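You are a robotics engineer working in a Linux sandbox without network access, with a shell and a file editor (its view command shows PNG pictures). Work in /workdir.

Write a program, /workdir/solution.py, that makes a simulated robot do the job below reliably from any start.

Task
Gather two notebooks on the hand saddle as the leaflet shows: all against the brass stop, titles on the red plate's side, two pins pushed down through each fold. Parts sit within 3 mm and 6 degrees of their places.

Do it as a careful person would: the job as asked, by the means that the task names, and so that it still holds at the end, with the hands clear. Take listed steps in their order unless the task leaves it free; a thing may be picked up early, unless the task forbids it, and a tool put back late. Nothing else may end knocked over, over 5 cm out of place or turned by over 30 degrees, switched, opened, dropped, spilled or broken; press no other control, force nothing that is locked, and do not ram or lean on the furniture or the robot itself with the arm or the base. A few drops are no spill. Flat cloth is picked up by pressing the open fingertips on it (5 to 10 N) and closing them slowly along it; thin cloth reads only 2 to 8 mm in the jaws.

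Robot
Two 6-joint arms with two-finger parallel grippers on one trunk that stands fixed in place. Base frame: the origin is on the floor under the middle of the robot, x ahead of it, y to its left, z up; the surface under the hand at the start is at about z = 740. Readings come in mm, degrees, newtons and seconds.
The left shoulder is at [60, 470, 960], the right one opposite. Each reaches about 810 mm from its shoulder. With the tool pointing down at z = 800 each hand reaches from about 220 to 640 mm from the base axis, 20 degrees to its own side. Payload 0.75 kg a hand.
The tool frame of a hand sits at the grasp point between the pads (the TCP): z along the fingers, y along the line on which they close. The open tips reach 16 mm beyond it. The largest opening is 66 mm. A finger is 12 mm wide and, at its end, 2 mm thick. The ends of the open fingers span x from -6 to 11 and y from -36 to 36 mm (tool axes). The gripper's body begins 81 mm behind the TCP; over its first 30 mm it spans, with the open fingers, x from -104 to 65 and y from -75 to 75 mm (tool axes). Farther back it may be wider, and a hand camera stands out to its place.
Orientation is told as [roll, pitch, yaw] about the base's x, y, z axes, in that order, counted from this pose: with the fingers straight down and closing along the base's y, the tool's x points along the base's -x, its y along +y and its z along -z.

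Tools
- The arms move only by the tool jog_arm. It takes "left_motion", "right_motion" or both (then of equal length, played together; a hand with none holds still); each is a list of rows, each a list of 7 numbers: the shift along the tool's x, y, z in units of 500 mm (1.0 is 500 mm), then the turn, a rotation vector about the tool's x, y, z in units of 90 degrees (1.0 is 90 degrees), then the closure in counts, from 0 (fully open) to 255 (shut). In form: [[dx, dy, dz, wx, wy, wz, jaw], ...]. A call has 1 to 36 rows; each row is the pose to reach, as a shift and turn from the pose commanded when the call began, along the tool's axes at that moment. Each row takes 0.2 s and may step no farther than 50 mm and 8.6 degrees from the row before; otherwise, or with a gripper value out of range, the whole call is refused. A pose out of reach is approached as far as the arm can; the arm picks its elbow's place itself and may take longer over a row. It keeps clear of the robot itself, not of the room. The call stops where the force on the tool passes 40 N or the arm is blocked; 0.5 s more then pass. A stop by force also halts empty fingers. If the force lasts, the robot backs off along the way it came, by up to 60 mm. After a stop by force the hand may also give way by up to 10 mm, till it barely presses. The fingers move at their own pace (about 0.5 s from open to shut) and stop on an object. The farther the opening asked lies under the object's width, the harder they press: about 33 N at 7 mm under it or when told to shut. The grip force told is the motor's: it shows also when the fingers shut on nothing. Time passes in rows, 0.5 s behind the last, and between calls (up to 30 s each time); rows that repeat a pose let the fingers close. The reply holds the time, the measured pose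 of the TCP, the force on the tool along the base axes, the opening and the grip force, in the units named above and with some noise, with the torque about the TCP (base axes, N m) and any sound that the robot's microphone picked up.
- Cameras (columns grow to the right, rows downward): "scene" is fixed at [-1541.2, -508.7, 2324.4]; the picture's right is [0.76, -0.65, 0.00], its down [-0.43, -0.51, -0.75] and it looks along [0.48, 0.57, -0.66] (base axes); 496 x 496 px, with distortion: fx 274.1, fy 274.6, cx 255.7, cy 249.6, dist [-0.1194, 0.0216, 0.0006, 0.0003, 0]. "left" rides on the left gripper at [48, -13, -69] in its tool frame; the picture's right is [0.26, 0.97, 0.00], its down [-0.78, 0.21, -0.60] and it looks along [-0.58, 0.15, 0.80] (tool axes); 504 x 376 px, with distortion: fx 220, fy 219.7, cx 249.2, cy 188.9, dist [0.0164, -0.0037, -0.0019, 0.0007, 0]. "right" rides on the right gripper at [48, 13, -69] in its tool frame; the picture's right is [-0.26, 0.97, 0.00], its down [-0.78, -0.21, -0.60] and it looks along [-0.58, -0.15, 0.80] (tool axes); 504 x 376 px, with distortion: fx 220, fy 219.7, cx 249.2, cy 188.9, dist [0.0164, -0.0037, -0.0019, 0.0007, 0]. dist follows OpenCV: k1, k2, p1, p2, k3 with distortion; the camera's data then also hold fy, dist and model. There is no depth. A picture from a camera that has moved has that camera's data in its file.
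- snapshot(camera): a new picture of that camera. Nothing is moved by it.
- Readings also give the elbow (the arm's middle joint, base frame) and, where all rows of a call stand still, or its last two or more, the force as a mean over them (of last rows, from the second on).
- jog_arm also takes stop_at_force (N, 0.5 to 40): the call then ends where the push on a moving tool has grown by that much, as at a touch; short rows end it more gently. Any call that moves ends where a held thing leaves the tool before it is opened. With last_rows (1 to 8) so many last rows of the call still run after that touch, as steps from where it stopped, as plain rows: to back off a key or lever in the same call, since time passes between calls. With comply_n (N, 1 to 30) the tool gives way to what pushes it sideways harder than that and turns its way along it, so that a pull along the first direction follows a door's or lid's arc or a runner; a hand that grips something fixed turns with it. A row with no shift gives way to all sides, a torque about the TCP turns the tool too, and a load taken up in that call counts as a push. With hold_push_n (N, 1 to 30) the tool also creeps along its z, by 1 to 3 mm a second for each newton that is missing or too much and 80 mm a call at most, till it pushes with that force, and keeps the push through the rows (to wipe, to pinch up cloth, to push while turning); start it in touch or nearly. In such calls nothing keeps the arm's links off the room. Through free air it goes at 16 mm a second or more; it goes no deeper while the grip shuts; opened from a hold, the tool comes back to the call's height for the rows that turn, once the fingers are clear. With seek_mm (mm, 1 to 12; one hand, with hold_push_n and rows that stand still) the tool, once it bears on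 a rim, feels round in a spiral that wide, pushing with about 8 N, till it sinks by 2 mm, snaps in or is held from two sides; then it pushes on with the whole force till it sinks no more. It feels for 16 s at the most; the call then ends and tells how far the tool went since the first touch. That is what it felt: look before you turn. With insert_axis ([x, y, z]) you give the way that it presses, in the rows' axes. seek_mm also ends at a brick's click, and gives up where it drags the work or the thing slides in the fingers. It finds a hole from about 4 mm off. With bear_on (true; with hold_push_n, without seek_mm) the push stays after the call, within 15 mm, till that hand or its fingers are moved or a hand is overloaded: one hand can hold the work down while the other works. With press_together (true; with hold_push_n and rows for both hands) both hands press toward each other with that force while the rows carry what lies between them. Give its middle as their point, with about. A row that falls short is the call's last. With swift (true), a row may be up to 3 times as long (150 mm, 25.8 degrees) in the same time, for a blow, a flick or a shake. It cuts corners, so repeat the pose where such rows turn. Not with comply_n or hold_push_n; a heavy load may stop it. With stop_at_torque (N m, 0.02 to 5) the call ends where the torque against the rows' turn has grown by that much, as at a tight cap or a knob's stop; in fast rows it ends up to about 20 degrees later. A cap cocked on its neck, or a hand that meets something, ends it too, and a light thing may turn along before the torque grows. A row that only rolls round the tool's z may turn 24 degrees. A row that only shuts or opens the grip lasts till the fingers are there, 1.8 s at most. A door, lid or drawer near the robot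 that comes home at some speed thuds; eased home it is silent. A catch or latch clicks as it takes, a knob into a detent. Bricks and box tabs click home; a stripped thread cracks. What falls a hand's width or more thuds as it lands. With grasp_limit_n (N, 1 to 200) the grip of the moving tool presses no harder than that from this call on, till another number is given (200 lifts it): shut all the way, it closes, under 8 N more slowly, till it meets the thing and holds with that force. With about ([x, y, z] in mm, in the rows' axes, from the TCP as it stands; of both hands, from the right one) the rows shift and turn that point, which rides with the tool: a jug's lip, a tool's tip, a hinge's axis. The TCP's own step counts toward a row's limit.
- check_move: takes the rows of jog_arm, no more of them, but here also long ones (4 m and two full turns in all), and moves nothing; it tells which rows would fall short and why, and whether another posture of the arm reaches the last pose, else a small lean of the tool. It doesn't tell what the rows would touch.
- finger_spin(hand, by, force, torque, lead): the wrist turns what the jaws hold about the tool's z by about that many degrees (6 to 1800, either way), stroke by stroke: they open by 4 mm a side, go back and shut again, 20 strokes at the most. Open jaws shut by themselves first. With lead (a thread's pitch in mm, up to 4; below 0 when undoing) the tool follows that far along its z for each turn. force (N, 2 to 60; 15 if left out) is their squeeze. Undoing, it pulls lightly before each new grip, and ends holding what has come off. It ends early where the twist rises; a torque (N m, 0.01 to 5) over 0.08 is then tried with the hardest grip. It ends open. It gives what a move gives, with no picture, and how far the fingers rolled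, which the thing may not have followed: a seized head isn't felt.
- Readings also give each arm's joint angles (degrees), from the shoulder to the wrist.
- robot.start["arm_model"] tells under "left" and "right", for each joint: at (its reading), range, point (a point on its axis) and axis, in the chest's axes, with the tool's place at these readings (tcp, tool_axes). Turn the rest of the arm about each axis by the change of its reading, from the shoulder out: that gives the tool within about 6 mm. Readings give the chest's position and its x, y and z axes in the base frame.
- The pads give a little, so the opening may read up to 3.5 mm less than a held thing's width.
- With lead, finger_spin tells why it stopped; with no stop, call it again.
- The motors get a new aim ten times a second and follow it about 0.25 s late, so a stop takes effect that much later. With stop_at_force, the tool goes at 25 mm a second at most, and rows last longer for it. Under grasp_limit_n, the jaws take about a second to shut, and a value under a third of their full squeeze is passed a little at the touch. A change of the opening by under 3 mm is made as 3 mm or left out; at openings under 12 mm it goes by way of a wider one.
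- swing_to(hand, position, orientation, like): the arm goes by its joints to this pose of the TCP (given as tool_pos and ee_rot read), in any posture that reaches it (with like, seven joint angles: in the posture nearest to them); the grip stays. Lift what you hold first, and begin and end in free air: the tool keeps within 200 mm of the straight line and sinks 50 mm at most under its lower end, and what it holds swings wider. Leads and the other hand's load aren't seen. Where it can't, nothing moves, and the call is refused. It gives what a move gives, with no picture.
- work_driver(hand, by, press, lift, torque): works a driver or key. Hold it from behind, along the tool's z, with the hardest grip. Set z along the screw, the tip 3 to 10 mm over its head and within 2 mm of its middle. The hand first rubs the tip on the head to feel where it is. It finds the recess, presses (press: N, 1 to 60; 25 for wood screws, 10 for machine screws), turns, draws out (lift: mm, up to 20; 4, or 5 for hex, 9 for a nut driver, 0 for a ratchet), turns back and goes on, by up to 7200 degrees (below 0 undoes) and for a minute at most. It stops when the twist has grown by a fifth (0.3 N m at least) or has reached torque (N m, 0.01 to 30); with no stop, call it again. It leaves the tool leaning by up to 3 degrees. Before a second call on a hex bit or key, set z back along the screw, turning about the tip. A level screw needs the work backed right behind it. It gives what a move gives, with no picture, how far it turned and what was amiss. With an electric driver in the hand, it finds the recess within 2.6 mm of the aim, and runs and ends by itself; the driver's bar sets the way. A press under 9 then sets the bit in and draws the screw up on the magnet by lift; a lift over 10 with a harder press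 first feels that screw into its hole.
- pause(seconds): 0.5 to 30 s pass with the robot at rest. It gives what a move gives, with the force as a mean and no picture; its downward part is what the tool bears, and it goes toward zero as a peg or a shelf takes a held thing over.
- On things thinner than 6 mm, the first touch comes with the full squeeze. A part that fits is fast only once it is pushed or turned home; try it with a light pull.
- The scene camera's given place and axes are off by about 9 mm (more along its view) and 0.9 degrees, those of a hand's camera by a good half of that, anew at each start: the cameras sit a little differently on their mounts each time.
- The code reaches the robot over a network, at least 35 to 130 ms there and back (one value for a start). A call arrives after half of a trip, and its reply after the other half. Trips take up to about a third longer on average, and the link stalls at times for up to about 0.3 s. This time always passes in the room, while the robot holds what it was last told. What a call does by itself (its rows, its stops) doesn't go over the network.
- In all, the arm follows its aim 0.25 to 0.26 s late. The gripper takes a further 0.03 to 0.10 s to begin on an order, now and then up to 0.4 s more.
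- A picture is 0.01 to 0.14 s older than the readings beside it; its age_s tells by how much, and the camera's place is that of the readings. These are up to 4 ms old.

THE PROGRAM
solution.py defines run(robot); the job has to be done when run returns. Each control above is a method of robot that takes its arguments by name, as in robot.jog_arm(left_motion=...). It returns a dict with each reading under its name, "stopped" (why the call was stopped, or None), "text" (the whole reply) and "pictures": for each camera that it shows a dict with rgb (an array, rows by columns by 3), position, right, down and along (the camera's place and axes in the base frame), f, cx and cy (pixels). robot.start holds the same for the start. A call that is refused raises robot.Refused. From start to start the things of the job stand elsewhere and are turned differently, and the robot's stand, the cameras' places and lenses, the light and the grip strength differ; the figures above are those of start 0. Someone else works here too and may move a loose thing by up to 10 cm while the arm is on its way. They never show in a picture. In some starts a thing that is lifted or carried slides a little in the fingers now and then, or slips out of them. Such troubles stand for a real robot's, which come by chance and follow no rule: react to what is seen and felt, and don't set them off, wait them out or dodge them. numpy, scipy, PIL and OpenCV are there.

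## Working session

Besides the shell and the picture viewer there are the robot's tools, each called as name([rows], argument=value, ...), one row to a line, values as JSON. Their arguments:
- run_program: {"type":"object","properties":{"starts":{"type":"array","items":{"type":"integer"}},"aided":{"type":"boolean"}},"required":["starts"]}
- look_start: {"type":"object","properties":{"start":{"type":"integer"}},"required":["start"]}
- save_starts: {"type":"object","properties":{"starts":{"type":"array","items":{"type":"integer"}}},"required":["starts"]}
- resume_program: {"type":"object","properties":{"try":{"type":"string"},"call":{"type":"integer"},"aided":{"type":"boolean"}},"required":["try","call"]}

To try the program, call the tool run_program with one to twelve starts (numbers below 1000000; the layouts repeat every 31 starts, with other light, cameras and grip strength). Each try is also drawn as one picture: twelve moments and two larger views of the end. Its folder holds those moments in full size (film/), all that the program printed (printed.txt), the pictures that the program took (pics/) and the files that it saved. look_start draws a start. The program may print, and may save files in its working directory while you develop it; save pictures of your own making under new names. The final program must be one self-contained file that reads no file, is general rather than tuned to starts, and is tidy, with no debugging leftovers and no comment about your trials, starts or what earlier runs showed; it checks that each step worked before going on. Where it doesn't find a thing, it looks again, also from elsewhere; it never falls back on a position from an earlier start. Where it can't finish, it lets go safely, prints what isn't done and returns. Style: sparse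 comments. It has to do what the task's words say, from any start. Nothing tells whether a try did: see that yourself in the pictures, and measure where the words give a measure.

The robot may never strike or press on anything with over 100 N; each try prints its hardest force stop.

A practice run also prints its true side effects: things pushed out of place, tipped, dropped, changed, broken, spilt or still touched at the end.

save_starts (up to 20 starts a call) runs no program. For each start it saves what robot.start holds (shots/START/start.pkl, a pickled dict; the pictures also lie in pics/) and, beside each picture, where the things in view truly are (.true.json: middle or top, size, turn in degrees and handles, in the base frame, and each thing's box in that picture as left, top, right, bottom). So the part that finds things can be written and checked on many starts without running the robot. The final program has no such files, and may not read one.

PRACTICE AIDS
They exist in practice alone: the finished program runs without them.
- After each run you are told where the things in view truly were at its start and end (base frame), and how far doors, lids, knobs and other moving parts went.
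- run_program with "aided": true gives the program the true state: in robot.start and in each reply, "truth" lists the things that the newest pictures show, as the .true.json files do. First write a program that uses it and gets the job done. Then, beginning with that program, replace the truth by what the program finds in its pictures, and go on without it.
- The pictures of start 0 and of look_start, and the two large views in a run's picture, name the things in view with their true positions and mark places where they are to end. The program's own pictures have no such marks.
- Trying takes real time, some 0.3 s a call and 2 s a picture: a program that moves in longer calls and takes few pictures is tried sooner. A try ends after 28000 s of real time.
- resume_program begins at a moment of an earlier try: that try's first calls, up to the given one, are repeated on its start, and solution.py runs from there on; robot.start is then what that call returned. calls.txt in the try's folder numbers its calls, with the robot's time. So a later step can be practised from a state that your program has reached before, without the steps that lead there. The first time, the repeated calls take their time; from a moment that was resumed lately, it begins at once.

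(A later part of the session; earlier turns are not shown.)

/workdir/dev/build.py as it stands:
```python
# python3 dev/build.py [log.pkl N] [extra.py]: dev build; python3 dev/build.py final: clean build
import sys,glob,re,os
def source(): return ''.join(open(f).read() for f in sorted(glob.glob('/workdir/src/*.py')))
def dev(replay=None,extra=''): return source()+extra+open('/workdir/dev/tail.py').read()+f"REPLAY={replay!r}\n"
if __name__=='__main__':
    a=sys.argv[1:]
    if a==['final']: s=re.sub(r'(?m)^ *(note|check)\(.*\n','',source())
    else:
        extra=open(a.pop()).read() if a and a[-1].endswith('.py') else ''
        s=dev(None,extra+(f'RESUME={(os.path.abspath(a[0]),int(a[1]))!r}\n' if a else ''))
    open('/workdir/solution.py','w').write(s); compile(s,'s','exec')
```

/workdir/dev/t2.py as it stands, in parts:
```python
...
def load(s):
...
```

```bash
cd /workdir; cat src/c_motion.py
```

```text
# ---------------------------------------------------------------- moving

def box_points(corners):
    low, high = corners.min(0), corners.max(0)
    points = grid(*[np.linspace(a, b, int(np.ceil((b - a) / 24)) + 1) for a, b in zip(low, high)])
    return points[((points == low) | (points == high)).any(1)]


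BODY = np.concatenate([box_points(box) for box in BODY_BOXES])
HAND_HULLS = [hull(box) for box in BODY_BOXES] + [hull(np.concatenate(finger_hulls(36)))]
FOREARM_HULL = hull(grid((-45, 45), (-45, 45), (-40, FOREARM)))
ASTRAY = np.array([9, 9, 9, 35, 35, 35])
PIN_AXIS = grid([0], [0], np.linspace(-PIN_LENGTH, 0, 5))
FOLD_RIM = np.concatenate([leaf_points(np.linspace(-70, 70, 8), (0, 43, 86)), leaf_points((-70, 70), (21, 65))])


def finger_points(opening, count=9):
    pieces = finger_hulls(opening)
    blades = [piece[:4] + t * (piece[4:] - piece[:4]) for piece in pieces[::2] for t in np.linspace(0, 1, count)]
    return np.concatenate(blades + pieces[1::2])


def arm_points(hand, tool):
    """Points along the forearm's underside."""
    _, elbow, wrist, _ = links(hand, joints(hand, tool))
    return np.linspace(elbow[:3, 3], wrist[:3, 3], 8) - (0, 0, 40)


def arm_solids(hand, tool):
    return [(tool, h) for h in HAND_HULLS] + [(links(hand, joints(hand, tool))[1], FOREARM_HULL)]


class Obstacles:
    def __init__(self, solids):
        planes = [np.c_[h[:, :3] @ m[:3, :3].T, h[:, 3] - h[:, :3] @ m[:3, :3].T @ m[:3, 3]] for m, h in solids]
        self.starts = np.cumsum([0] + [len(p) for p in planes[:-1]])
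        self.planes = np.concatenate(planes)

    def each(self, points):
        return np.maximum.reduceat(points @ self.planes[:, :3].T + self.planes[:, 3], self.starts, 1)

    def distance(self, points):
        """Least distance to any of the solids; those far from the points' middle are passed over."""
        middle = points.mean(0)
        rough = self.each(middle[None])[0]
        near = np.flatnonzero(rough < rough.min() + np.linalg.norm(points - middle, axis=1).max())
        ends = np.r_[self.starts[1:], len(self.planes)]
        return min((self.planes[a:b, :3] @ points.T + self.planes[a:b, 3:]).max(0).min()
                   for a, b in zip(self.starts[near], ends[near]))


def drawn_in(hand, path):
    """The poses, shifted toward the shoulder as far as the arm's reach and its wrist demand."""
    path = np.array(path)
    for _ in range(60):
        far = (stretch(hand, path) > REACH + 2.5) | (joints(hand, path)[:, 4] > JOINT_HIGH[4] - 3)
        far[[0, -1]] = False
        if not far.any():
            break
        path[far, :3, 3] -= 3 * unit(wrist_offset(hand, path[far]) * (1, 1, 0))
    return path


def arc(hand, start, goal, bulge, long_way):
    """Poses on a bowed arc about the shoulder, with the tool turning about the vertical."""
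    centre = shoulder(hand) * (1, 1, 0)
    a, b = (np.array([np.hypot(*p[:2]), np.arctan2(p[1], p[0]), p[2]]) for p in (start[:3, 3] - centre, goal[:3, 3] - centre))
    change = goal[:3, :3] @ start[:3, :3].T
    yaw = np.degrees(np.arctan2(change[1, 0] - change[0, 1], change[0, 0] + change[1, 1]))
    yaw -= np.copysign(360, yaw) * long_way
    rest = Rotation.from_matrix(turn(2, -yaw)[:3, :3] @ change).as_rotvec()
    length = np.linalg.norm(goal[:3, 3] - start[:3, 3]) + 2 * abs(bulge)
    t = np.linspace(0, 1, int(max(length / 15, abs(yaw) / 5, np.linalg.norm(rest) * 15)) + 2)[:, None]
    radius, angle, z = (a + t * (b - a) + np.sin(np.pi * t) * (bulge, 0, 0)).T
    path = np.tile(np.eye(4), (len(t), 1, 1))
    path[:, :3, :3] = (Rotation.from_euler("z", t * yaw, degrees=True) * Rotation.from_rotvec(t * rest)).as_matrix() @ start[:3, :3]
    path[:, :3, 3] = centre + np.c_[radius * np.cos(angle), radius * np.sin(angle), z]
    return list(path)


def by_joints(hand, start, goal):
    ends = joints(hand, drawn_in(hand, [start, start, goal, goal])[1:3])
    return [forward(hand, q) for q in np.linspace(*ends, int(np.abs(ends[1] - ends[0]).max() / 3) + 2)]


def passage(hand, start, goal, points, obstacles):
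    """Poses that lead up, over and down to the goal, as low and as straight as is safe."""
    def room(m):
        return obstacles.distance(np.r_[apply(m, points), arm_points(hand, m)])

    goal = within_reach(hand, goal)
    least, lowest = np.minimum([room(start) - 2, room(goal) - 2], 8), max(min(start[2, 3], goal[2, 3]), 820)
    ways = [(rise / 40 + extra, lowest + rise, shape) for rise in np.arange(0, max(1101 - lowest, 1), 20)
            for extra, shape in ((0, (0, 0)), (1, (-50, 0)), (1.5, (45, 0)), (2, (-110, 0)), (3, (0, 1)), (4, (-70, 1)), (12, None))]
    best = (np.inf, None)
    for cost, height, shape in sorted(ways, key=lambda way: way[0]):
        if cost >= best[0]:
            break
        ends = [raised(m, max(height - m[2, 3], 0)) for m in (start, goal)]
        over = arc(hand, *ends, *shape) if shape else by_joints(hand, *ends)
        legs = line(start, ends[0])[:-1], over, line(ends[1], goal)[1:]
        path = drawn_in(hand, sum(legs, []))
        q = joints(hand, path)
        cost += 40 * (np.abs(np.diff(q, axis=0)).max() > 25 or ((q < JOINT_LOW) | (q > JOINT_HIGH))[1:-1].any())
        wanted = np.repeat((least[0], 22, least[1]), [len(leg) for leg in legs])
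        for k in np.argsort(np.arange(len(path)) % 5, kind="stable"):
            if cost < best[0]:
                cost += (max(wanted[k] - room(path[k]), 0) / 9) ** 2
        best = min(best, (cost, path), key=lambda way: way[0])
    note("passage", round(best[0], 1), best[1][:, 2, 3].max().round(), len(best[1])) if best[0] > 6 else 0
    return list(best[1])


def line(start, goal):
    step = untwist(inv(start) @ goal)
    count = int(max(np.linalg.norm(step[3:]) / 8, np.linalg.norm(step[:3]) / 3)) + 2
    return [blend(start, goal, t) for t in np.linspace(0, 1, count)]


def raised(m, height):
    return shift(z=height) @ m


class Arm:
    """One arm. Its joints rest within a band of friction round their command, so commands lead by that much."""

    SAG = np.array([0, 0.16, 0.14, 0, 0.3, 0])
    BAND, BAND_LOAD = np.array([0.19, 0.1, 0.18, 0.18, 0.3, 0.18]), np.array([0, 0.11, 0.035, 0, 0, 0])

    def __init__(self, robot, scene, hand):
        self.robot, self.scene, self.hand = robot, scene, hand
        self.nominal_mount = inv(read_pose(robot.start, hand)) @ camera_pose(robot.start["pictures"][hand])
        self.command, self.bias, self.jaw, self.held, self.width = None, np.zeros(6), 0, None, 0.0
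        self.read(robot.start)

    def read(self, reply):
        self.reply = reply
        for hand in HANDS:
            self.scene.readings[hand] = joints(hand, read_pose(reply, hand))
            self.scene.openings[hand] = reply[hand + "_opening"]
        return reply

    @property
    def q(self):
        return self.scene.readings[self.hand]

    @property
    def tool(self):
        return self.scene.tool(self.hand)

    @property
    def opening(self):
        return self.scene.openings[self.hand]

    @property
    def holds(self):
        return self.jaw == 255 and self.opening >= self.width / 2 - 0.3

    @property
    def force(self):
        return np.array(self.reply[self.hand + "_wrist_force"])

    def friction(self, q):
        """Middle and half width of the band in which reading minus command lies."""
        load = gravity_load(self.hand, q)
        return self.SAG * load + self.bias, self.BAND + self.BAND_LOAD * np.abs(load)

    def snap(self):
        picture = self.robot.snapshot(camera=self.hand)["pictures"][self.hand]
        self.scene.readings[self.hand] = joints(self.hand, camera_pose(picture) @ inv(self.nominal_mount))
        view = View(self.hand, picture, dict(self.scene.readings), dict(self.scene.openings))
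        if self.hand in self.scene.mounts:
            view.mask_fingers(self.scene.mounts[self.hand])
        return view

    def swing(self, m):
        angles = Rotation.from_matrix((m @ inv(DOWN))[:3, :3]).as_euler("xyz", degrees=True)
        q = joints(self.hand, m)
        self.read(self.robot.swing_to(hand=self.hand, position=m[:3, 3].tolist(), orientation=angles.tolist(),
                                      like=np.insert(q, 2, 0).tolist()))
        self.command = q

    def settle(self):
        """Puts the command to where the arm is, so that it is known again and presses on nothing."""
        self.command = self.q - self.friction(self.q)[0]
        with suppress(self.robot.Refused):
            self.swing(forward(self.hand, self.command))

    def play(self, commands, **options):
        """Sends joint commands as rows; tells whether they all ran."""
        poses = [forward(self.hand, self.command)]
        for m in (forward(self.hand, q) for q in commands):
            last, step = poses[-1], untwist(inv(poses[-1]) @ m)
            count = int(max(np.linalg.norm(step[:3]) / 8, np.linalg.norm(step[3:]) / 46)) + 1
            poses += [blend(last, m, (k + 1) / count) for k in range(count)]
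        for first in range(0, len(poses) - 1, 36):
            part = poses[first:first + 37]
            steps = [untwist(inv(part[0]) @ m) for m in part[1:]]
            rows = [(s[3:] / 500).tolist() + (s[:3] / 90).tolist() + [self.jaw] for s in steps]
            self.read(self.robot.jog_arm(**{self.hand + "_motion": rows}, **options))
            stopped = self.reply["stopped"] or ""
            astray = np.abs(untwist(inv(forward(self.hand, self.q)) @ part[-1]) / ASTRAY).max() > 1
            if stopped or astray:
                note("ASTRAY", self.q, commands[-1]) if not stopped else 0
                self.width = np.inf if "left the tool" in stopped else self.width
                for thing in self.scene.things[:2] if "force" in stopped else ():
                    self.scene.loosen(thing, (0, 0, 0.7, 3, 3, 0))
                self.settle()
                return False
        self.command = commands[-1]
        return True

    def follow(self, path, speed=1.0, free=True, **options):
        """Moves through true tool poses; speed 1 is about 130 mm or 33 degrees a second."""
        track = np.array([self.q] + [self.scene.joints_for(self.hand, within_reach(self.hand, m)) for m in path[1:]])
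        steps = [untwist(inv(a) @ b) for a, b in zip(path, path[1:])]
        run = np.r_[0, np.cumsum([max(np.linalg.norm(s[3:]) / 26, np.linalg.norm(s[:3]) / 6.5) + 1e-6 for s in steps])]
        count = int(run[-1] / speed) + 2
        ease = np.linspace(0, 1, count + 1)
        ease -= np.sin(2 * np.pi * ease) / (2 * np.pi) * min(0.6, 3 / count)
        track = np.array([np.interp(ease * run[-1], run, column) for column in track.T]).T
        way, mark, commands = np.zeros(6), self.q.copy(), []
        middle, band = self.friction(self.q)
        lead = np.clip((self.command - self.q + middle) / band, -1, 1) * (np.ptp(track, axis=0) > 0.06)
        for q in track[1:]:
            moved = np.abs(q - mark) > 0.06
            way[moved] = lead[moved] = np.sign(q - mark)[moved]
            mark[moved] = q[moved]
            middle, band = self.friction(q)
            commands.append(q - middle + band * lead)
        before = self.q
        if not self.play(commands + commands[-1:], **options):
            return False
        if free and stretch(self.hand, path[-1]) < 590:
            self.bias += np.where((np.abs(self.q - before) > 1) & (way != 0), 0.25 * (self.q - track[-1]), 0)
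        return True

    def go(self, goal, speed=1.0, **options):
        return self.follow(line(self.tool, goal), speed, **options)

    def shove(self, goal, point, speed):
        """Takes a point of the tool straight to its goal with the shoulder at rest, whose friction would make it dip."""
        def tool(change):
            return self.scene.tool(self.hand, self.q + np.insert(change, 1, 0))

        def error(change, target):
            m = tool(change)
            return np.r_[8 * (apply(m, point) - target), untwist(inv(self.tool) @ m)[:3], change * (1, 2, 1, 1, 1)]

        targets = np.linspace(apply(self.tool, point), apply(goal, point), 5)
        return self.follow([tool(least_squares(error, np.zeros(5), args=(t,)).x) for t in targets], speed, False)

    def step(self, change, urge):
        """Turns the joints by small angles and leaves the command in the middle of their friction."""
        target = self.q + change
        middle, band = self.friction(target)
        done = self.play([target - middle + (band + urge) * np.sign(change)] * 3 + [target - middle])
        self.bias += done * ((np.arange(6) != 1) | (change != 0)) * 0.2 * np.clip(self.q - target, -0.4, 0.4)
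        return done

    def trim(self, goal, point=TIP, tolerance=(1.0, 1.0, 2.5), tries=4, axes=np.eye(3)):
        """Small joint steps that bring a point of the tool to its goal, within a tolerance along each of the axes."""
        scale = np.r_[1.6 / np.array(tolerance), np.full(3, 0.6), 0.4]

        def error(q):
            m = self.scene.tool(self.hand, q)
            return scale * np.r_[axes @ (apply(m, point) - apply(goal, point)),
                                 Rotation.from_matrix(m[:3, :3] @ goal[:3, :3].T).as_rotvec(degrees=True),
                                 max(stretch(self.hand, forward(self.hand, q)) - STEADY_REACH - 2, 0)]

        urge = np.zeros(6)
        for _ in range(tries):
            before, wanted = self.q, -error(self.q)
            miss = wanted[:3] / scale[:3]
            if np.linalg.norm(miss[:2] / tolerance[:2]) < 1 and abs(miss[2]) < tolerance[2]:
                break
            jac = np.array([error(self.q + d * 0.01) + wanted for d in np.eye(6)]).T * 100
            used = np.array([1, abs(miss[2]) > max(3.3, tolerance[2]), 1, 1, 1, 1], float)
            for _ in range(2):
                change = used * np.linalg.solve((jac * used).T @ (jac * used) + np.eye(6), (jac * used).T @ wanted)
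                used *= np.abs(change) > 0.04
            if not self.step(change * used, urge):
                break
            stuck = (self.q - before)[1] * np.sign(change[1]) < 0.4 * abs(change[1])
            urge[1] = (urge[1] + 0.15) * (stuck and used[1])

    def sink_axes(self, place):
        """Rows of axes at a place; turning the shoulder alone moves a point there along the third."""
        out = unit(place - shoulder(self.hand))
        across = unit(np.cross((0, 0, 1), out))
        return np.array([out, across, np.cross(out, across)])

    def sink(self, depth):
        """Lowers the tool by the shoulder alone, the steadiest way to go straight down at the shoulder's height."""
        lever = np.linalg.norm((self.tool[:3, 3] - shoulder(self.hand))[:2])
        middle, band = self.friction(self.q)
        command = self.q - middle
        command[1] += band[1] + np.degrees(depth / lever)
        return self.play([command] * 2)

    def open_to(self, opening):
        """Sets the opening for the next move."""
        self.jaw = int(round(255 * (1 - opening / OPEN)))

    def grip(self, opening, force=None):
        self.open_to(opening)
        self.play([self.command] * (7 if force else 3), **({"grasp_limit_n": force} if force else {}))

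    def points(self):
        """The hand and what it holds, in the tool's frame."""
        parts = [BODY, finger_points(self.opening)]
        if self.held:
            parts.append(apply(self.held.local, PIN_AXIS if self.held.kind == "pin" else FOLD_RIM))
        return np.concatenate(parts)

    def travel(self, goal, speed=1.0):
        other = HANDS[self.hand == "left"]
        obstacles = Obstacles(self.scene.solids([self.held]) + arm_solids(other, self.scene.tool(other)))
        expect(self.follow(passage(self.hand, self.tool, goal, self.points(), obstacles), speed),
               f"the {self.hand} arm was stopped on its way")
```

```bash
cd /workdir; sed -n 283,314p src/e_job.py; cat dev/x3.py; tail -30 runs/046_start100/printed.txt; python3 -c "
import numpy as np
a=np.load('runs/046_start100/ims.npy'); print(a.shape)"
```

```text
        self.scene.put(thing, local, spread, arm.hand)
        arm.held, arm.width = thing, arm.opening

    def release(self, arm, place, parent=None):
        thing, arm.held = arm.held, None
        self.scene.put(thing, place, np.zeros(6), parent)
        arm.grip(PIN_OPENING if thing.kind == "pin" else self.plan.grasps.opening)

    def watch_fold(self, arm, fold):
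        self.look(arm, fold, FOLD_SLIDE)
        check("held", self, fold)
        self.confirm(fold, 0.5, f"the {fold} has shifted in the fingers")

    def hang(self, arm, fold, half, plan):
        saddle = self.scene.frame(self.saddle)
        planned, slant = inv(saddle) @ plan.goal, (inv(saddle) @ plan.tool)[:3, :3]
        wide, top = abs(planned[0, 3]) - FOLD_CENTRE, apply(planned, (0, 0, FOLD_HEIGHT))
        hover = self.seat(fold, half)[2, 3] + HOVER - planned[2, 3]

        def tool(gap, height):
            rot = slant @ fold.local[:3, :3]
            rot = Rotation.from_rotvec(np.cross(rot[:, 0], planned[:3, 0])).as_matrix() @ rot
            ridge = pose(rot, top + (half * (gap - wide), 0, height))
            return self.scene.frame(self.saddle) @ ridge @ shift(z=-FOLD_HEIGHT) @ inv(fold.local)

        arm.travel(tool(max(wide, 22), hover))
        self.watch_fold(arm, fold)
        self.confirm_saddle(arm)
        arm.go(tool(max(wide, 14), hover / 2), 0.5)
        self.watch_fold(arm, fold)
        steps = ((wide, 16), (wide, 1)) if wide > 10 else ((5, 22), (-1, 14), (-1.5, 1))
        for number, (gap, height) in enumerate(steps):
# replays logged calls row by row with pictures: edit RUN, A, B
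import pickle, numpy as np, cv2
from scipy.spatial.transform import Rotation as R
RUN,A,B,HAND='043_start100',139,141,'left'
def P(r):
    m=np.eye(4); m[:3,:3]=R.from_rotvec(np.array(r[3:6])*90,degrees=True).as_matrix(); m[:3,3]=np.array(r[:3])*500; return m
def run(robot):
    L=pickle.load(open(f'/workdir/runs/{RUN}/log.pkl','rb'))['log']; ims=[]; f=open('notes.txt','w')
    for n,kw,_ in L[A-1:B]:
        last=np.eye(4)
        for row in kw[HAND+'_motion']:
            d=np.linalg.inv(last)@P(row); last=P(row)
            r=robot.jog_arm(**{HAND+'_motion':[list(d[:3,3]/500)+list(R.from_matrix(d[:3,:3]).as_rotvec(degrees=True)/90)+[row[6]]]})
            s=robot.snapshot(camera=HAND); T=s['truth']; T=T['things'] if isinstance(T,dict) else T
            ims.append(np.asarray(s['pictures'][HAND]['rgb']))
            print(len(ims),r[HAND+'_tool_pos'],r[HAND+'_wrist_force'],[(x['centre'],x['tilt']) for x in T if x['name'].endswith('saddle') or x['name'].startswith('white')],file=f)
    np.save('ims.npy',np.array(ims))
(17, 376, 504, 3)
```

```bash
cd /workdir; cat src/a_geom.py
```

```text
"""Gathers two notebooks on the hand saddle and pins them through their folds.

Lengths are in mm and angles in degrees. The hand cameras fit edge models of the
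things; one filter keeps their poses together with the errors of both arms.
"""
import copy
import itertools
from collections import namedtuple
from contextlib import suppress

import cv2
import numpy as np
from scipy.ndimage import gaussian_filter1d
from scipy.optimize import least_squares, linear_sum_assignment
from scipy.spatial import ConvexHull
from scipy.spatial.transform import Rotation

HANDS = ("left", "right")
SIDE = {"left": 1, "right": -1}
TABLE_Z, BOARD_Z = 740.0, 752.0
UPPER_ARM, FOREARM, HAND_LENGTH = np.array([59.55, 0, 300]), 300.0, 199.75
TIP = np.array([3.2, 0, 16])
OPEN = 66.0
REACH, STEADY_REACH = 598.0, 587.0  # from shoulder to wrist; a straighter arm wanders
JOINT_LOW, JOINT_HIGH = np.array([-175, -104, 2, -175, 0, -175]), np.array([175, 70, 178, 175, 126, 175])

FOLDS = ("section", "cover")
FOLD_LENGTH, FOLD_HEIGHT, FOLD_HOLE = 140.0, 86.0, 35.0
RIDGE_Z, STOP_HALF = 122.4, 4.0
SEAT_HEIGHTS = (41.0, 45.0, 49.0, 53.0)
HOLE_Z, PIN_SEAT_Z = SEAT_HEIGHTS[-1] + FOLD_HEIGHT, 157.0
PIN_LENGTH, PIN_HEAD, SHAFT_RADIUS, BLOCK_Z = 60.0, 16.0, 1.2, 774.0
SLOPE = np.tan(np.radians(20))


class Trouble(Exception):
    """A step did not work and may be tried again."""


class Impasse(Exception):
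    """The job cannot go on."""


def expect(condition, trouble):
    if not condition:
        raise Trouble(trouble)


# ---------------------------------------------------------------- geometry

def pose(rot=np.eye(3), pos=(0, 0, 0)):
    m = np.eye(4)
    m[:3, :3], m[:3, 3] = rot, pos
    return m


def shift(x=0.0, y=0.0, z=0.0):
    return pose(pos=(x, y, z))


def turn(axis, angle):
    c, s = np.cos(np.radians(angle)), np.sin(np.radians(angle))
    i, j = (axis + 1) % 3, (axis + 2) % 3
    m = np.eye(4)
    m[i, i], m[i, j], m[j, i], m[j, j] = c, -s, s, c
    return m


def twist(v):
    return pose(Rotation.from_rotvec(v[:3], degrees=True).as_matrix(), v[3:])


def untwist(m):
    return np.r_[Rotation.from_matrix(m[:3, :3]).as_rotvec(degrees=True), m[:3, 3]]


def inv(m):
    return pose(m[:3, :3].T, -m[:3, :3].T @ m[:3, 3])


def apply(m, points):
    return np.asarray(points, float) @ m[:3, :3].T + m[:3, 3]


def blend(a, b, t):
    step = untwist(inv(a) @ b)
    return a @ twist(step * t)


def unit(v):
    return v / np.maximum(np.linalg.norm(v, axis=-1, keepdims=True), 1e-9)


def heading(m):
    return np.degrees(np.arctan2(m[1, 0], m[0, 0]))


def standing(x, y, yaw, z=BOARD_Z):
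    return shift(x, y, z) @ turn(2, yaw)


def grid(*axes):
    return np.stack(np.meshgrid(*axes, indexing="ij"), -1).reshape(-1, len(axes)).astype(float)


DOWN = turn(1, 180)


def pointing(pos, yaw, lean=0.0):
    """Tool pose, fingers down; a positive lean takes the wrist to the camera's side."""
    return shift(*pos) @ turn(2, yaw) @ DOWN @ turn(1, -lean)


def shoulder(hand):
    return np.array([60.0, 470.0 * SIDE[hand], 960.0])


def links(hand, q):
    s = -SIDE[hand]
    upper = shift(*shoulder(hand)) @ turn(2, s * q[0]) @ turn(1, q[1])
    elbow = upper @ shift(*UPPER_ARM) @ turn(1, q[2])
    wrist = elbow @ shift(z=FOREARM) @ turn(2, s * q[3]) @ turn(1, q[4])
    return upper, elbow, wrist, wrist @ turn(2, s * q[5]) @ shift(z=HAND_LENGTH)


def forward(hand, q):
    return links(hand, q)[3]


def wrist_offset(hand, m):
    return m[..., :3, 3] - HAND_LENGTH * m[..., :3, 2] - shoulder(hand)


def stretch(hand, m):
    return np.linalg.norm(wrist_offset(hand, m), axis=-1)


def joints(hand, m):
    """Joint angles, elbow up, for one tool pose or a stack of them."""
    s, w = -SIDE[hand], wrist_offset(hand, m)
    upper, crank = np.linalg.norm(UPPER_ARM), np.arctan2(UPPER_ARM[0], UPPER_ARM[2])
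    bend = np.arccos(np.clip(((w * w).sum(-1) - upper ** 2 - FOREARM ** 2) / (2 * upper * FOREARM), -1, 1))
    lift = (np.arctan2(np.hypot(w[..., 0], w[..., 1]), w[..., 2])
            - np.arctan2(FOREARM * np.sin(bend), upper + FOREARM * np.cos(bend)))
    pan = np.arctan2(w[..., 1], w[..., 0])
    r = np.swapaxes(Rotation.from_euler("ZY", np.stack([pan, lift + bend], -1)).as_matrix(), -1, -2) @ m[..., :3, :3]
    return np.degrees(np.stack([s * pan, lift - crank, bend + crank, s * np.arctan2(r[..., 1, 2], r[..., 0, 2]),
                                np.arccos(np.clip(r[..., 2, 2], -1, 1)), s * np.arctan2(r[..., 2, 1], -r[..., 2, 0])], -1))


def within_reach(hand, m, limit=REACH + 2):
    """The pose, leant about its TCP toward the shoulder as far as is needed to reach it."""
    for _ in range(8):
        excess = stretch(hand, m) - limit
        if excess < 0.05:
            break
        axis = np.cross(m[:3, 2], unit(wrist_offset(hand, m)))
        angle = min(excess / HAND_LENGTH / max(np.linalg.norm(axis), 0.2), 0.3)
        m = pose(Rotation.from_rotvec(unit(axis) * angle).as_matrix() @ m[:3, :3], m[:3, 3])
    return m


def gravity_load(hand, q):
    """Rough weight torque (N m) on each joint."""
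    upper, elbow, wrist, tool = links(hand, q)
    masses = [(8.0, upper[:3, 3] / 2 + elbow[:3, 3] / 2), (7.4, elbow[:3, 3] * 0.45 + wrist[:3, 3] * 0.55),
              (7.4, tool[:3, 3] - 120 * tool[:3, 2])]
    load = np.zeros(6)
    for k, (j, link) in enumerate(((1, upper), (2, elbow), (4, wrist))):
        arm = sum(weight * (at - link[:3, 3]) for weight, at in masses[k:])
        load[j] = (arm[0] * link[1, 1] - arm[1] * link[0, 1]) / 1000
    return load


def read_pose(reply, hand):
    rot = Rotation.from_euler("xyz", reply[hand + "_ee_rot"], degrees=True).as_matrix()
    return pose(rot, reply[hand + "_tool_pos"]) @ DOWN


def camera_pose(picture):
    u, _, vt = np.linalg.svd(np.array([picture["right"], picture["down"], picture["along"]], float).T)
    return pose(u @ vt, picture["position"])


def climb(score, mean, spread, rounds=8, count=600):
    """Cross-entropy search for the arguments with the highest score."""
    rng = np.random.default_rng(0)
    mean, spread = np.array(mean, float), np.array(spread, float)
    best, top, floor = mean, -np.inf, spread * 0.03
    for _ in range(rounds):
        tries = mean + rng.normal(size=(count, len(mean))) * spread
        tries[0] = best
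        scores = score(tries)
        order = np.argsort(-scores)
        best, top = tries[order[0]], scores[order[0]]
        elite = tries[order[:max(8, count // 30)]]
        mean, spread = elite[:len(elite) // 2].mean(0), 0.8 * elite.std(0) + 0.15 * spread + floor
    return best, top


# ---------------------------------------------------------------- shapes

class Shape:
    """Edges with the normals of their two faces, the triangles that hide things, and convex hulls."""

    def __init__(self, *prisms):
        self.edges, self.face_a, self.face_b, self.crease, self.triangles = (
            np.concatenate(part) for part in zip(*prisms))
        self.hulls = [hull(part[0].reshape(-1, 3)) for part in prisms]


def hull(points):
    """Rows of normal and offset, so that the largest product with a point is about its distance."""
    normals = np.unique(np.r_[ConvexHull(points).equations[:, :3], np.eye(3), -np.eye(3)].round(5), axis=0)
    return np.c_[normals, -(points @ normals.T).max(0)]


def prism(profile, x0, x1, place=np.eye(4), creases=(True, True), caps=True):
    a = np.array(profile, float)
    b, n = np.roll(a, -1, 0), len(a)
    normal = unit(np.c_[np.zeros(n), (b - a)[:, 1], -(b - a)[:, 0]]) @ place[:3, :3].T
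    along = np.tile(place[:3, 0], (n, 1))
    a0, a1, b0, b1 = (apply(place, np.c_[np.full(n, x), p]) for p in (a, b) for x in (x0, x1))
    edges = np.concatenate([np.stack(pair, 1) for pair in ((a0, a1), (a0, b0), (a1, b1))])
    triangles = [np.stack((a0, a1, b1), 1), np.stack((a0, b1, b0), 1)]
    if caps:
        triangles += [np.array([(p[0], p[i], p[i + 1]) for i in range(1, n - 1)]) for p in (a0, a1)]
    return (edges, np.r_[normal, normal, normal], np.r_[np.roll(normal, 1, 0), -along, along],
            np.repeat(creases, (n, 2 * n)), np.concatenate(triangles))


def mirrored(half):
    return list(half) + [(-y, z) for y, z in half[::-1] if y]


def fold_shape(foot, card):
    outline = mirrored([(foot - card * 0.94, 0), (foot, card * 0.34), (1.41, 85.0), (0.83, 85.75), (0, FOLD_HEIGHT)])
    return Shape(prism(outline + [(0, 84.4)], -FOLD_LENGTH / 2, FOLD_LENGTH / 2, creases=(False, False), caps=False))


def ring(radius, count=16):
    angles = np.arange(count) * 2 * np.pi / count
    return np.c_[np.cos(angles), np.sin(angles)] * radius


SHAPES = {
    "board": Shape(prism(mirrored([(160, -12), (160, 0)]), -420, 420)),
    "saddle": Shape(prism(mirrored([(54.6, 0), (54.6, 12.6)]), -164.4, 164.4),
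                    prism(mirrored([(40.7, 12.6), (1.3, RIDGE_Z)]), -154.8, 154.8),
                    prism(mirrored([(52.5, 12.6), (7.1, 144)]), -3.7, 3.7)),
    "section": fold_shape(32.4, 1.2),
    "cover": fold_shape(32.0, 0.9),
    "pin": Shape(prism(ring(6.4), -PIN_HEAD + 0.15, -0.15, turn(1, -90), creases=(False, False))),
}
TABLE = np.array([(0, 0, 1, -TABLE_Z)])
LEAFLET = hull(np.r_[grid((-300, 300), (220, 520), [-12]), grid((-300, 300), (365, 520), [280])])
AROUND_BOARD = [LEAFLET, hull(grid((-900, -585), (-20, 520), (-12, 280))), np.array([(-1, 0, 0, 640)])]
ROBOT = [hull(grid((-300, 180), (-650, 650), (740, 840)))] + [hull(grid((0, 130), (400 * s, 540 * s), (840, 1000))) for s in (1, -1)]
PIN_BLOCK = hull(grid((-12, 12), (-12, 12), (-PIN_LENGTH, -38)))


def hidden(eye, points, triangles):
    rays, a = points - eye, triangles[:, 0]
    e1, e2, s = triangles[:, 1] - a, triangles[:, 2] - a, eye - a
    det = -rays @ np.cross(e1, e2).T
    det[np.abs(det) < 1e-9] = 1e-9
    q = np.cross(s, e1)
    u, v, t = rays @ np.cross(e2, s).T / det, rays @ q.T / det, (e2 * q).sum(1) / det
    ahead = (1 - t) * np.linalg.norm(rays, axis=1)[:, None] > 1.0
    return ((u >= 0) & (v >= 0) & (u + v <= 1) & (t > 0) & ahead).any(1)


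def finger_hulls(opening):
    """Convex pieces of both fingers, in the tool's frame."""
    blade = [(-1.7, 0, 16), (8.1, 0, 16), (8.1, 2.5, 16), (-1.7, 2.5, 16),
             (-24, 5.8, -45), (20.5, 5.8, -45), (20.5, 28.5, -45), (-24, 28.5, -45)]
    root = [(-19, 4.5, -30), (17.5, 4.5, -30), (17.5, 22, -30), (10, 38, -42), (0, 45, -52),
            (-30, 6, -70), (22, 6, -70), (20, 52, -70), (-30, 52, -70)]
    return [(np.array(piece, float) + (0, opening / 2 - 0.2, 0)) * (1, s, 1) for s in (1, -1) for piece in (blade, root)]


BODY_BOXES = [grid(*spans) for spans in (((-32, 32), (-75, 75), (-111, -72)), ((-104, 65), (-32, 32), (-125, -81)),
                                         ((34, 66), (-32, 32), (-81, -58)), ((-42, 42), (-42, 42), (-235, -125)))]


def finger_outline(opening):
    """Points on the outline of both fingertips, their tangents and a point inside the finger."""
    y = opening / 2 - 0.2
    lines = [((-1.7, y, 16), (-14.65, y + 3.5, -19), 12), ((-1.7, y, 16), (8.1, y, 16), 5),
             ((8.1, y + 2.33, 16), (13.1, y + 13.1, -9), 12)]
    rows = []
    for s in (1, -1):
        for a, b, count in lines:
            a, b = np.multiply(a, (1, s, 1)), np.multiply(b, (1, s, 1))
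            rows += [(a + t * (b - a), unit(b - a), (3, s * (y + 2), 2)) for t in np.linspace(0.15, 0.85, count)]
    return [np.array(column, float) for column in zip(*rows)]
```

```bash
cd /workdir; cat runs/046_start100/notes.txt; python3 -c "
import numpy as np,cv2
a=np.load('runs/046_start100/ims.npy')
sel=[5,6,7,8,9,10]
ims=[cv2.resize(a[i][60:300,100:400],None,fx=2,fy=2,interpolation=cv2.INTER_CUBIC) for i in sel]
for i,m in zip(sel,ims): cv2.putText(m,str(i+1),(5,25),0,0.8,(255,0,0),2)
o=np.vstack([np.hstack(ims[:3]),np.hstack(ims[3:])])
cv2.imwrite('/tmp/a.png',o[...,::-1])"
```

```text
1 [518.8, 194.0, 890.4] [4.0, -2.8, 0.8] [([510.0, 23.0, 824.0], 0), ([513.0, 104.0, 836.0], 0), ([507.0, -52.0, 836.0], 0)]
2 [518.9, 191.3, 891.3] [3.9, -2.4, 0.0] [([510.0, 23.0, 824.0], 0), ([513.0, 104.0, 836.0], 0), ([507.0, -52.0, 836.0], 0)]
3 [518.6, 189.4, 890.7] [3.7, -1.2, -1.3] [([510.0, 23.0, 824.0], 0), ([513.0, 104.0, 835.0], 0), ([507.0, -52.0, 835.0], 0)]
4 [518.3, 186.1, 891.3] [3.6, -1.6, -0.2] [([510.0, 23.0, 824.0], 0), ([513.0, 102.0, 836.0], 0), ([507.0, -52.0, 836.0], 0)]
5 [518.3, 185.0, 890.5] [4.6, -0.3, 1.4] [([510.0, 23.0, 824.0], 0), ([513.0, 100.0, 835.0], 0), ([507.0, -52.0, 835.0], 0)]
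6 [517.2, 182.2, 890.5] [3.8, -1.4, -0.3] [([510.0, 23.0, 824.0], 0), ([513.0, 98.0, 836.0], 0), ([507.0, -52.0, 835.0], 0)]
7 [517.4, 182.0, 890.5] [4.2, -0.5, -0.1] [([510.0, 23.0, 824.0], 0), ([512.0, 89.0, 855.0], 16), ([506.0, -57.0, 835.0], 0)]
8 [517.3, 181.9, 890.4] [5.3, -1.3, 0.0] [([510.0, 23.0, 824.0], 0), ([512.0, 89.0, 855.0], 16), ([506.0, -57.0, 835.0], 0)]
9 [516.8, 182.0, 890.5] [0.2, -1.5, -1.2] [([510.0, 23.0, 824.0], 0), ([512.0, 89.0, 855.0], 16), ([506.0, -57.0, 835.0], 0)]
10 [516.2, 183.1, 890.6] [-0.6, -0.3, -1.2] [([510.0, 23.0, 824.0], 0), ([512.0, 89.0, 855.0], 16), ([506.0, -57.0, 835.0], 0)]
11 [515.5, 184.3, 890.3] [-2.5, 0.5, -2.0] [([510.0, 23.0, 824.0], 0), ([512.0, 89.0, 855.0], 16), ([506.0, -57.0, 835.0], 0)]
12 [515.7, 184.6, 890.4] [-2.1, -0.1, -1.5] [([510.0, 23.0, 824.0], 0), ([512.0, 89.0, 855.0], 16), ([506.0, -57.0, 835.0], 0)]
13 [515.4, 186.2, 893.4] [0.7, -1.6, -4.2] [([510.0, 23.0, 824.0], 0), ([512.0, 94.0, 855.0], 15), ([506.0, -57.0, 836.0], 0)]
14 [516.2, 191.0, 901.6] [0.4, -0.9, -4.6] [([510.0, 23.0, 824.0], 0), ([512.0, 95.0, 855.0], 15), ([506.0, -57.0, 836.0], 0)]
15 [516.9, 195.0, 910.8] [0.9, -0.8, -4.9] [([510.0, 23.0, 824.0], 0), ([512.0, 95.0, 855.0], 15), ([506.0, -57.0, 836.0], 0)]
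16 [517.1, 196.9, 914.7] [0.5, -0.9, -4.3] [([510.0, 23.0, 824.0], 0), ([512.0, 95.0, 855.0], 15), ([506.0, -57.0, 836.0], 0)]
17 [517.2, 196.9, 915.0] [1.2, -1.2, -3.9] [([510.0, 23.0, 824.0], 0), ([512.0, 95.0, 855.0], 15), ([506.0, -57.0, 836.0], 0)]
```

View /tmp/a.png

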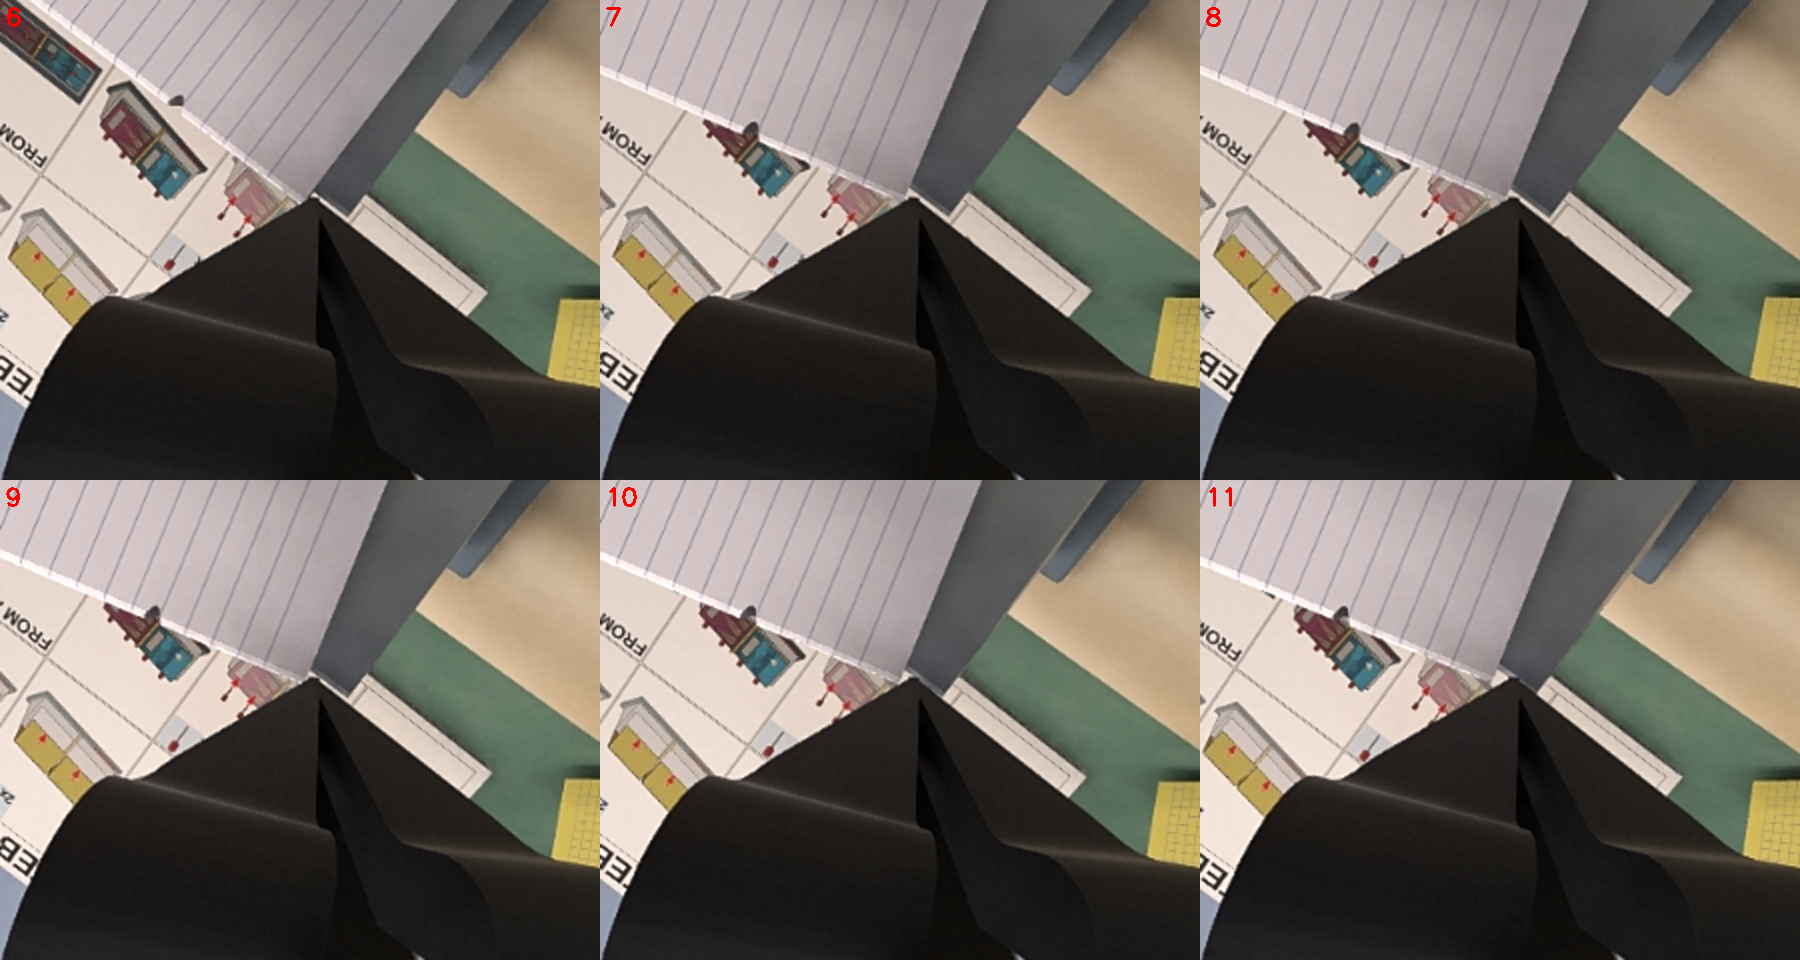

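```bash
cd /workdir; cat /tmp/z1.py | head -40; grep -h -E "slide plan|pushed|z1|TROUBLE" runs/043_start9[3578]/notes.txt | cut -c1-150 | head -120
```

```text
import sys,pickle,re,glob; sys.path[:0]=['.','dev']
import build; exec(build.dev())
np.set_printoptions(precision=1)
rows=[]
for d in sorted(glob.glob(f'runs/{sys.argv[1]}*')):
    L=pickle.load(open(d+'/log.pkl','rb'))['log']; hand=None; z0=None
    for l in open(d+'/notes.txt'):
        m=re.match(r'\[(\d+)\] (\S+) (.*)',l)
        if not m: continue
        n=int(m[1]); w=m[3].split()
        if m[2]=='slide': hand=w[3]; desc=' '.join(w[5:7])
        if m[2]=='z0': z0=float(w[0])
        if m[2]=='z1':
            k=n-2
            while L[k][0]=='snapshot': k-=1
            if L[n-1][0]!='jog_arm': continue
            a,b=(joints(hand,read_pose(L[j][2],hand)) for j in (k,n-1))
            rows.append((d[-3:],n,hand[0],z0,float(w[0]),float(w[1]),a,b-a,stretch(hand,forward(hand,a)),desc)); z0=None
if len(sys.argv)>2:
  for r in rows[:int(sys.argv[2])]: print(*r[:6],r[6][[1,2,3,4]].round(),r[7],round(r[8]),r[9])
for name,sel in (('long',lambda r:r[3] is None),('short',lambda r:r[3] is not None)):
    R=[r for r in rows if sel(r)]; print(name,len(R),'z1',np.percentile([r[4] for r in R],[5,25,50,75,95]),'short',np.percentile([r[5] for r in R],[5,25,50,75,95]),'q5',np.percentile([r[6][4] for r in R],[5,25,50,75,95]),'dq2',np.percentile([r[7][1] for r in R],[5,25,50,75,95]))
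[59] slide plan white section right 0.1 along21 across-32 off73 cam-1
[67] z1 1.2 0.5 [2.5 2.0 0.7]
[69] z1 3.9 8.2 [5.2 0.8 1.4]
[72] pushed 2.3 short 8.2 gap 10.7
[76] z1 0.6 1.9 [ 4.5  1.6 -0.5]
[79] pushed 1.3 short 1.9 gap 0.5
[102] slide plan white section left 0.2 along-21 across-32 off-73 cam+1
[107] z1 -0.2 0.4 [ 4.1 -2.7 -0.4]
[109] z1 2.5 1.8 [ 3.0 -1.2 -0.5]
[113] pushed 2.3 short 1.8 gap 6.3
[117] z1 1.5 1.3 [ 3.2 -1.1  0.9]
[120] pushed 3.3 short 1.3 gap -0.4
[143] slide plan yellow section left 0.1 along21 across32 off73 cam-1
[149] z1 3.0 2.8 [ 2.1 -0.8  1.0]
[158] z1 6.1 5.2 [ 0.0  0.3 -0.3]
[163] pushed 4.3 short 5.2 gap 11.0
[168] z1 1.9 1.9 [ 3.1 -1.9  0.2]
[171] pushed 5.3 short 1.9 gap 1.9
[174] z1 0.3 2.3 [ 3.8 -3.0 -1.5]
[177] pushed 5.3 short 2.3 gap -0.2
[223] slide plan yellow section right 0.1 along-21 across32 off-73 cam+1
[230] z1 1.4 3.1 [ 4.4  1.4 -0.9]
[239] z1 7.7 4.1 [2.1 1.2 0.0]
[243] pushed 4.3 short 4.1 gap 12.2
[245] TROUBLE the way to the yellow section is blocked
[268] slide plan yellow section right 0.1 along-21 across32 off-73 cam+1
[275] z1 3.3 3.5 [4.3 1.1 2.1]
[278] TROUBLE the yellow section is not where it was
[317] slide plan yellow section right 0.2 along-23 across22 off-73 cam+1
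[324] z1 0.4 1.2 [ 4.0  0.6 -0.5]
[327] pushed 4.3 short 1.2 gap -0.6
[348] slide plan blue section right 0.1 along-21 across32 off-73 cam+1
[354] z1 1.5 2.1 [ 3.9  0.9 -0.3]
[362] z1 2.8 6.5 [ 3.2  1.8 -0.2]
[366] pushed 6.0 short 6.5 gap 7.6
[369] z1 2.0 1.5 [ 3.4  0.4 -0.5]
[372] pushed 7.0 short 1.5 gap -0.5
[395] slide plan blue section left 0.1 along-21 across-32 off-73 cam+1
[400] z1 0.5 1.3 [ 3.6 -2.4 -0.6]
[406] z1 8.0 2.5 [-1.5  0.1 -0.4]
[410] pushed 6.0 short 2.5 gap 7.9
[413] z1 1.0 1.4 [ 4.7 -2.4  0.2]
[416] pushed 7.0 short 1.4 gap 0.6
[438] slide plan teal cover left 0.1 along-21 across-32 off-73 cam+1
[443] z1 2.1 3.0 [ 3.1 -1.9  0.6]
[451] z1 5.9 4.7 [ 4.4 -2.3  0.2]
[455] pushed 6.0 short 4.7 gap 15.3
[459] z1 2.0 3.0 [ 3.8 -2.7 -0.1]
[462] pushed 7.0 short 3.0 gap 3.6
[465] z1 0.7 1.7 [ 4.4 -2.3  0.5]
[468] pushed 7.0 short 1.7 gap 0.9
[490] slide plan purple cover right 0.1 along21 across-32 off73 cam-1
[496] z1 1.4 1.1 [ 4.1  2.0 -0.2]
[498] z1 3.9 4.8 [ 0.0 -0.6 -0.5]
[502] pushed 6.0 short 4.8 gap 1.9
[506] z1 2.7 1.4 [3.2 1.7 0.5]
[509] pushed 6.0 short 1.4 gap -0.0
[512] TROUBLE the right arm was stopped on its way
[58] slide plan white section right 0.1 along21 across-32 off73 cam-1
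[64] z1 1.6 2.6 [6.5 1.8 0.8]
[72] z1 3.8 2.2 [4.4 1.4 0.8]
[75] pushed 2.3 short 2.2 gap 6.2
[80] z1 2.9 0.7 [5.8 3.2 1.4]
[83] pushed 3.3 short 0.7 gap 5.4
[86] z1 6.0 -2.1 [2.7 2.3 2.0]
[89] pushed 4.3 short -2.1 gap 3.3
[92] z1 5.0 -0.5 [5.1 3.9 0.7]
[95] pushed 4.3 short -0.5 gap 2.1
[119] slide plan white section left 0.2 along-23 across-22 off-73 cam+1
[124] z1 2.1 -0.0 [ 1.2 -0.1  0.1]
[127] z1 2.0 3.5 [ 4.5 -0.7  1.5]
[130] pushed 2.3 short 3.5 gap 9.7
[133] z1 2.5 2.0 [ 3.9 -0.3  1.8]
[136] pushed 3.3 short 2.0 gap 4.5
[139] z1 1.9 2.2 [ 4.0 -0.7  0.5]
[142] pushed 4.3 short 2.2 gap 3.8
[145] z1 4.5 0.9 [ 3.0 -0.2  1.8]
[148] pushed 4.3 short 0.9 gap -0.9
[171] slide plan yellow section left 0.2 along23 across22 off73 cam-1
[176] z1 2.1 1.1 [ 2.3 -0.2  1.2]
[178] z1 0.9 1.2 [ 4.5 -1.2 -0.4]
[181] pushed 4.3 short 1.2 gap 1.4
[184] z1 0.6 1.2 [1.4 1.1 0.0]
[187] pushed 4.3 short 1.2 gap -0.7
[226] slide plan yellow section right 0.1 along21 across-32 off73 cam-1
[232] z1 1.4 0.5 [1.8 0.4 0.4]
[235] z1 4.2 1.5 [ 2.6  1.3 -0.3]
[239] pushed 4.3 short 1.5 gap 9.8
[243] z1 0.3 2.3 [2.4 2.3 0.1]
[246] pushed 5.3 short 2.3 gap -0.6
[267] slide plan blue section right 0.1 along-21 across32 off-73 cam+1
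[272] z1 3.4 1.2 [2.8 1.1 0.7]
[274] z1 7.8 2.9 [4.3 2.1 0.0]
[278] pushed 6.0 short 2.9 gap 5.8
[281] z1 1.8 2.3 [4.3 1.0 0.4]
[284] pushed 7.0 short 2.3 gap -0.8
[307] slide plan blue section left 0.2 along-21 across-32 off-73 cam+1
[312] z1 3.2 2.4 [ 4.0 -0.7 -0.8]
[317] z1 6.6 4.3 [ 2.0 -1.1  0.0]
[321] pushed 6.0 short 4.3 gap 15.7
[326] z1 1.9 2.3 [ 3.5 -2.0 -0.2]
[329] pushed 7.0 short 2.3 gap 2.2
[332] z1 2.1 2.4 [3.8 0.2 1.5]
[335] pushed 7.0 short 2.4 gap -0.0
[385] slide plan teal cover left 0.1 along-21 across-32 off-73 cam+1
[390] z1 5.4 0.5 [ 2.2 -0.8  1.2]
[393] z1 8.2 4.1 [-1.2  0.6 -1.6]
[397] TROUBLE the teal cover is not where it was
[400] TROUBLE the left arm was stopped on its way
[440] slide plan teal cover left 0.1 along-21 across-32 off-73 cam+1
[446] z1 2.0 2.4 [ 3.7 -1.4  0.1]
[449] pushed 6.0 short 2.4 gap 1.6
[452] z1 2.5 2.1 [ 3.2 -1.9  0.4]
[455] pushed 6.0 short 2.1 gap 1.3
[481] slide plan purple cover right 0.1 along21 across-32 off73 cam-1
[487] z1 2.6 -1.1 [3.8 1.0 1.2]
[491] z1 2.7 2.1 [ 4.5  1.5 -0.7]
[494] pushed 6.0 short 2.1 gap 1.4
[498] z1 1.1 1.9 [4.7 3.3 0.3]
[501] pushed 6.0 short 1.9 gap -0.4
```

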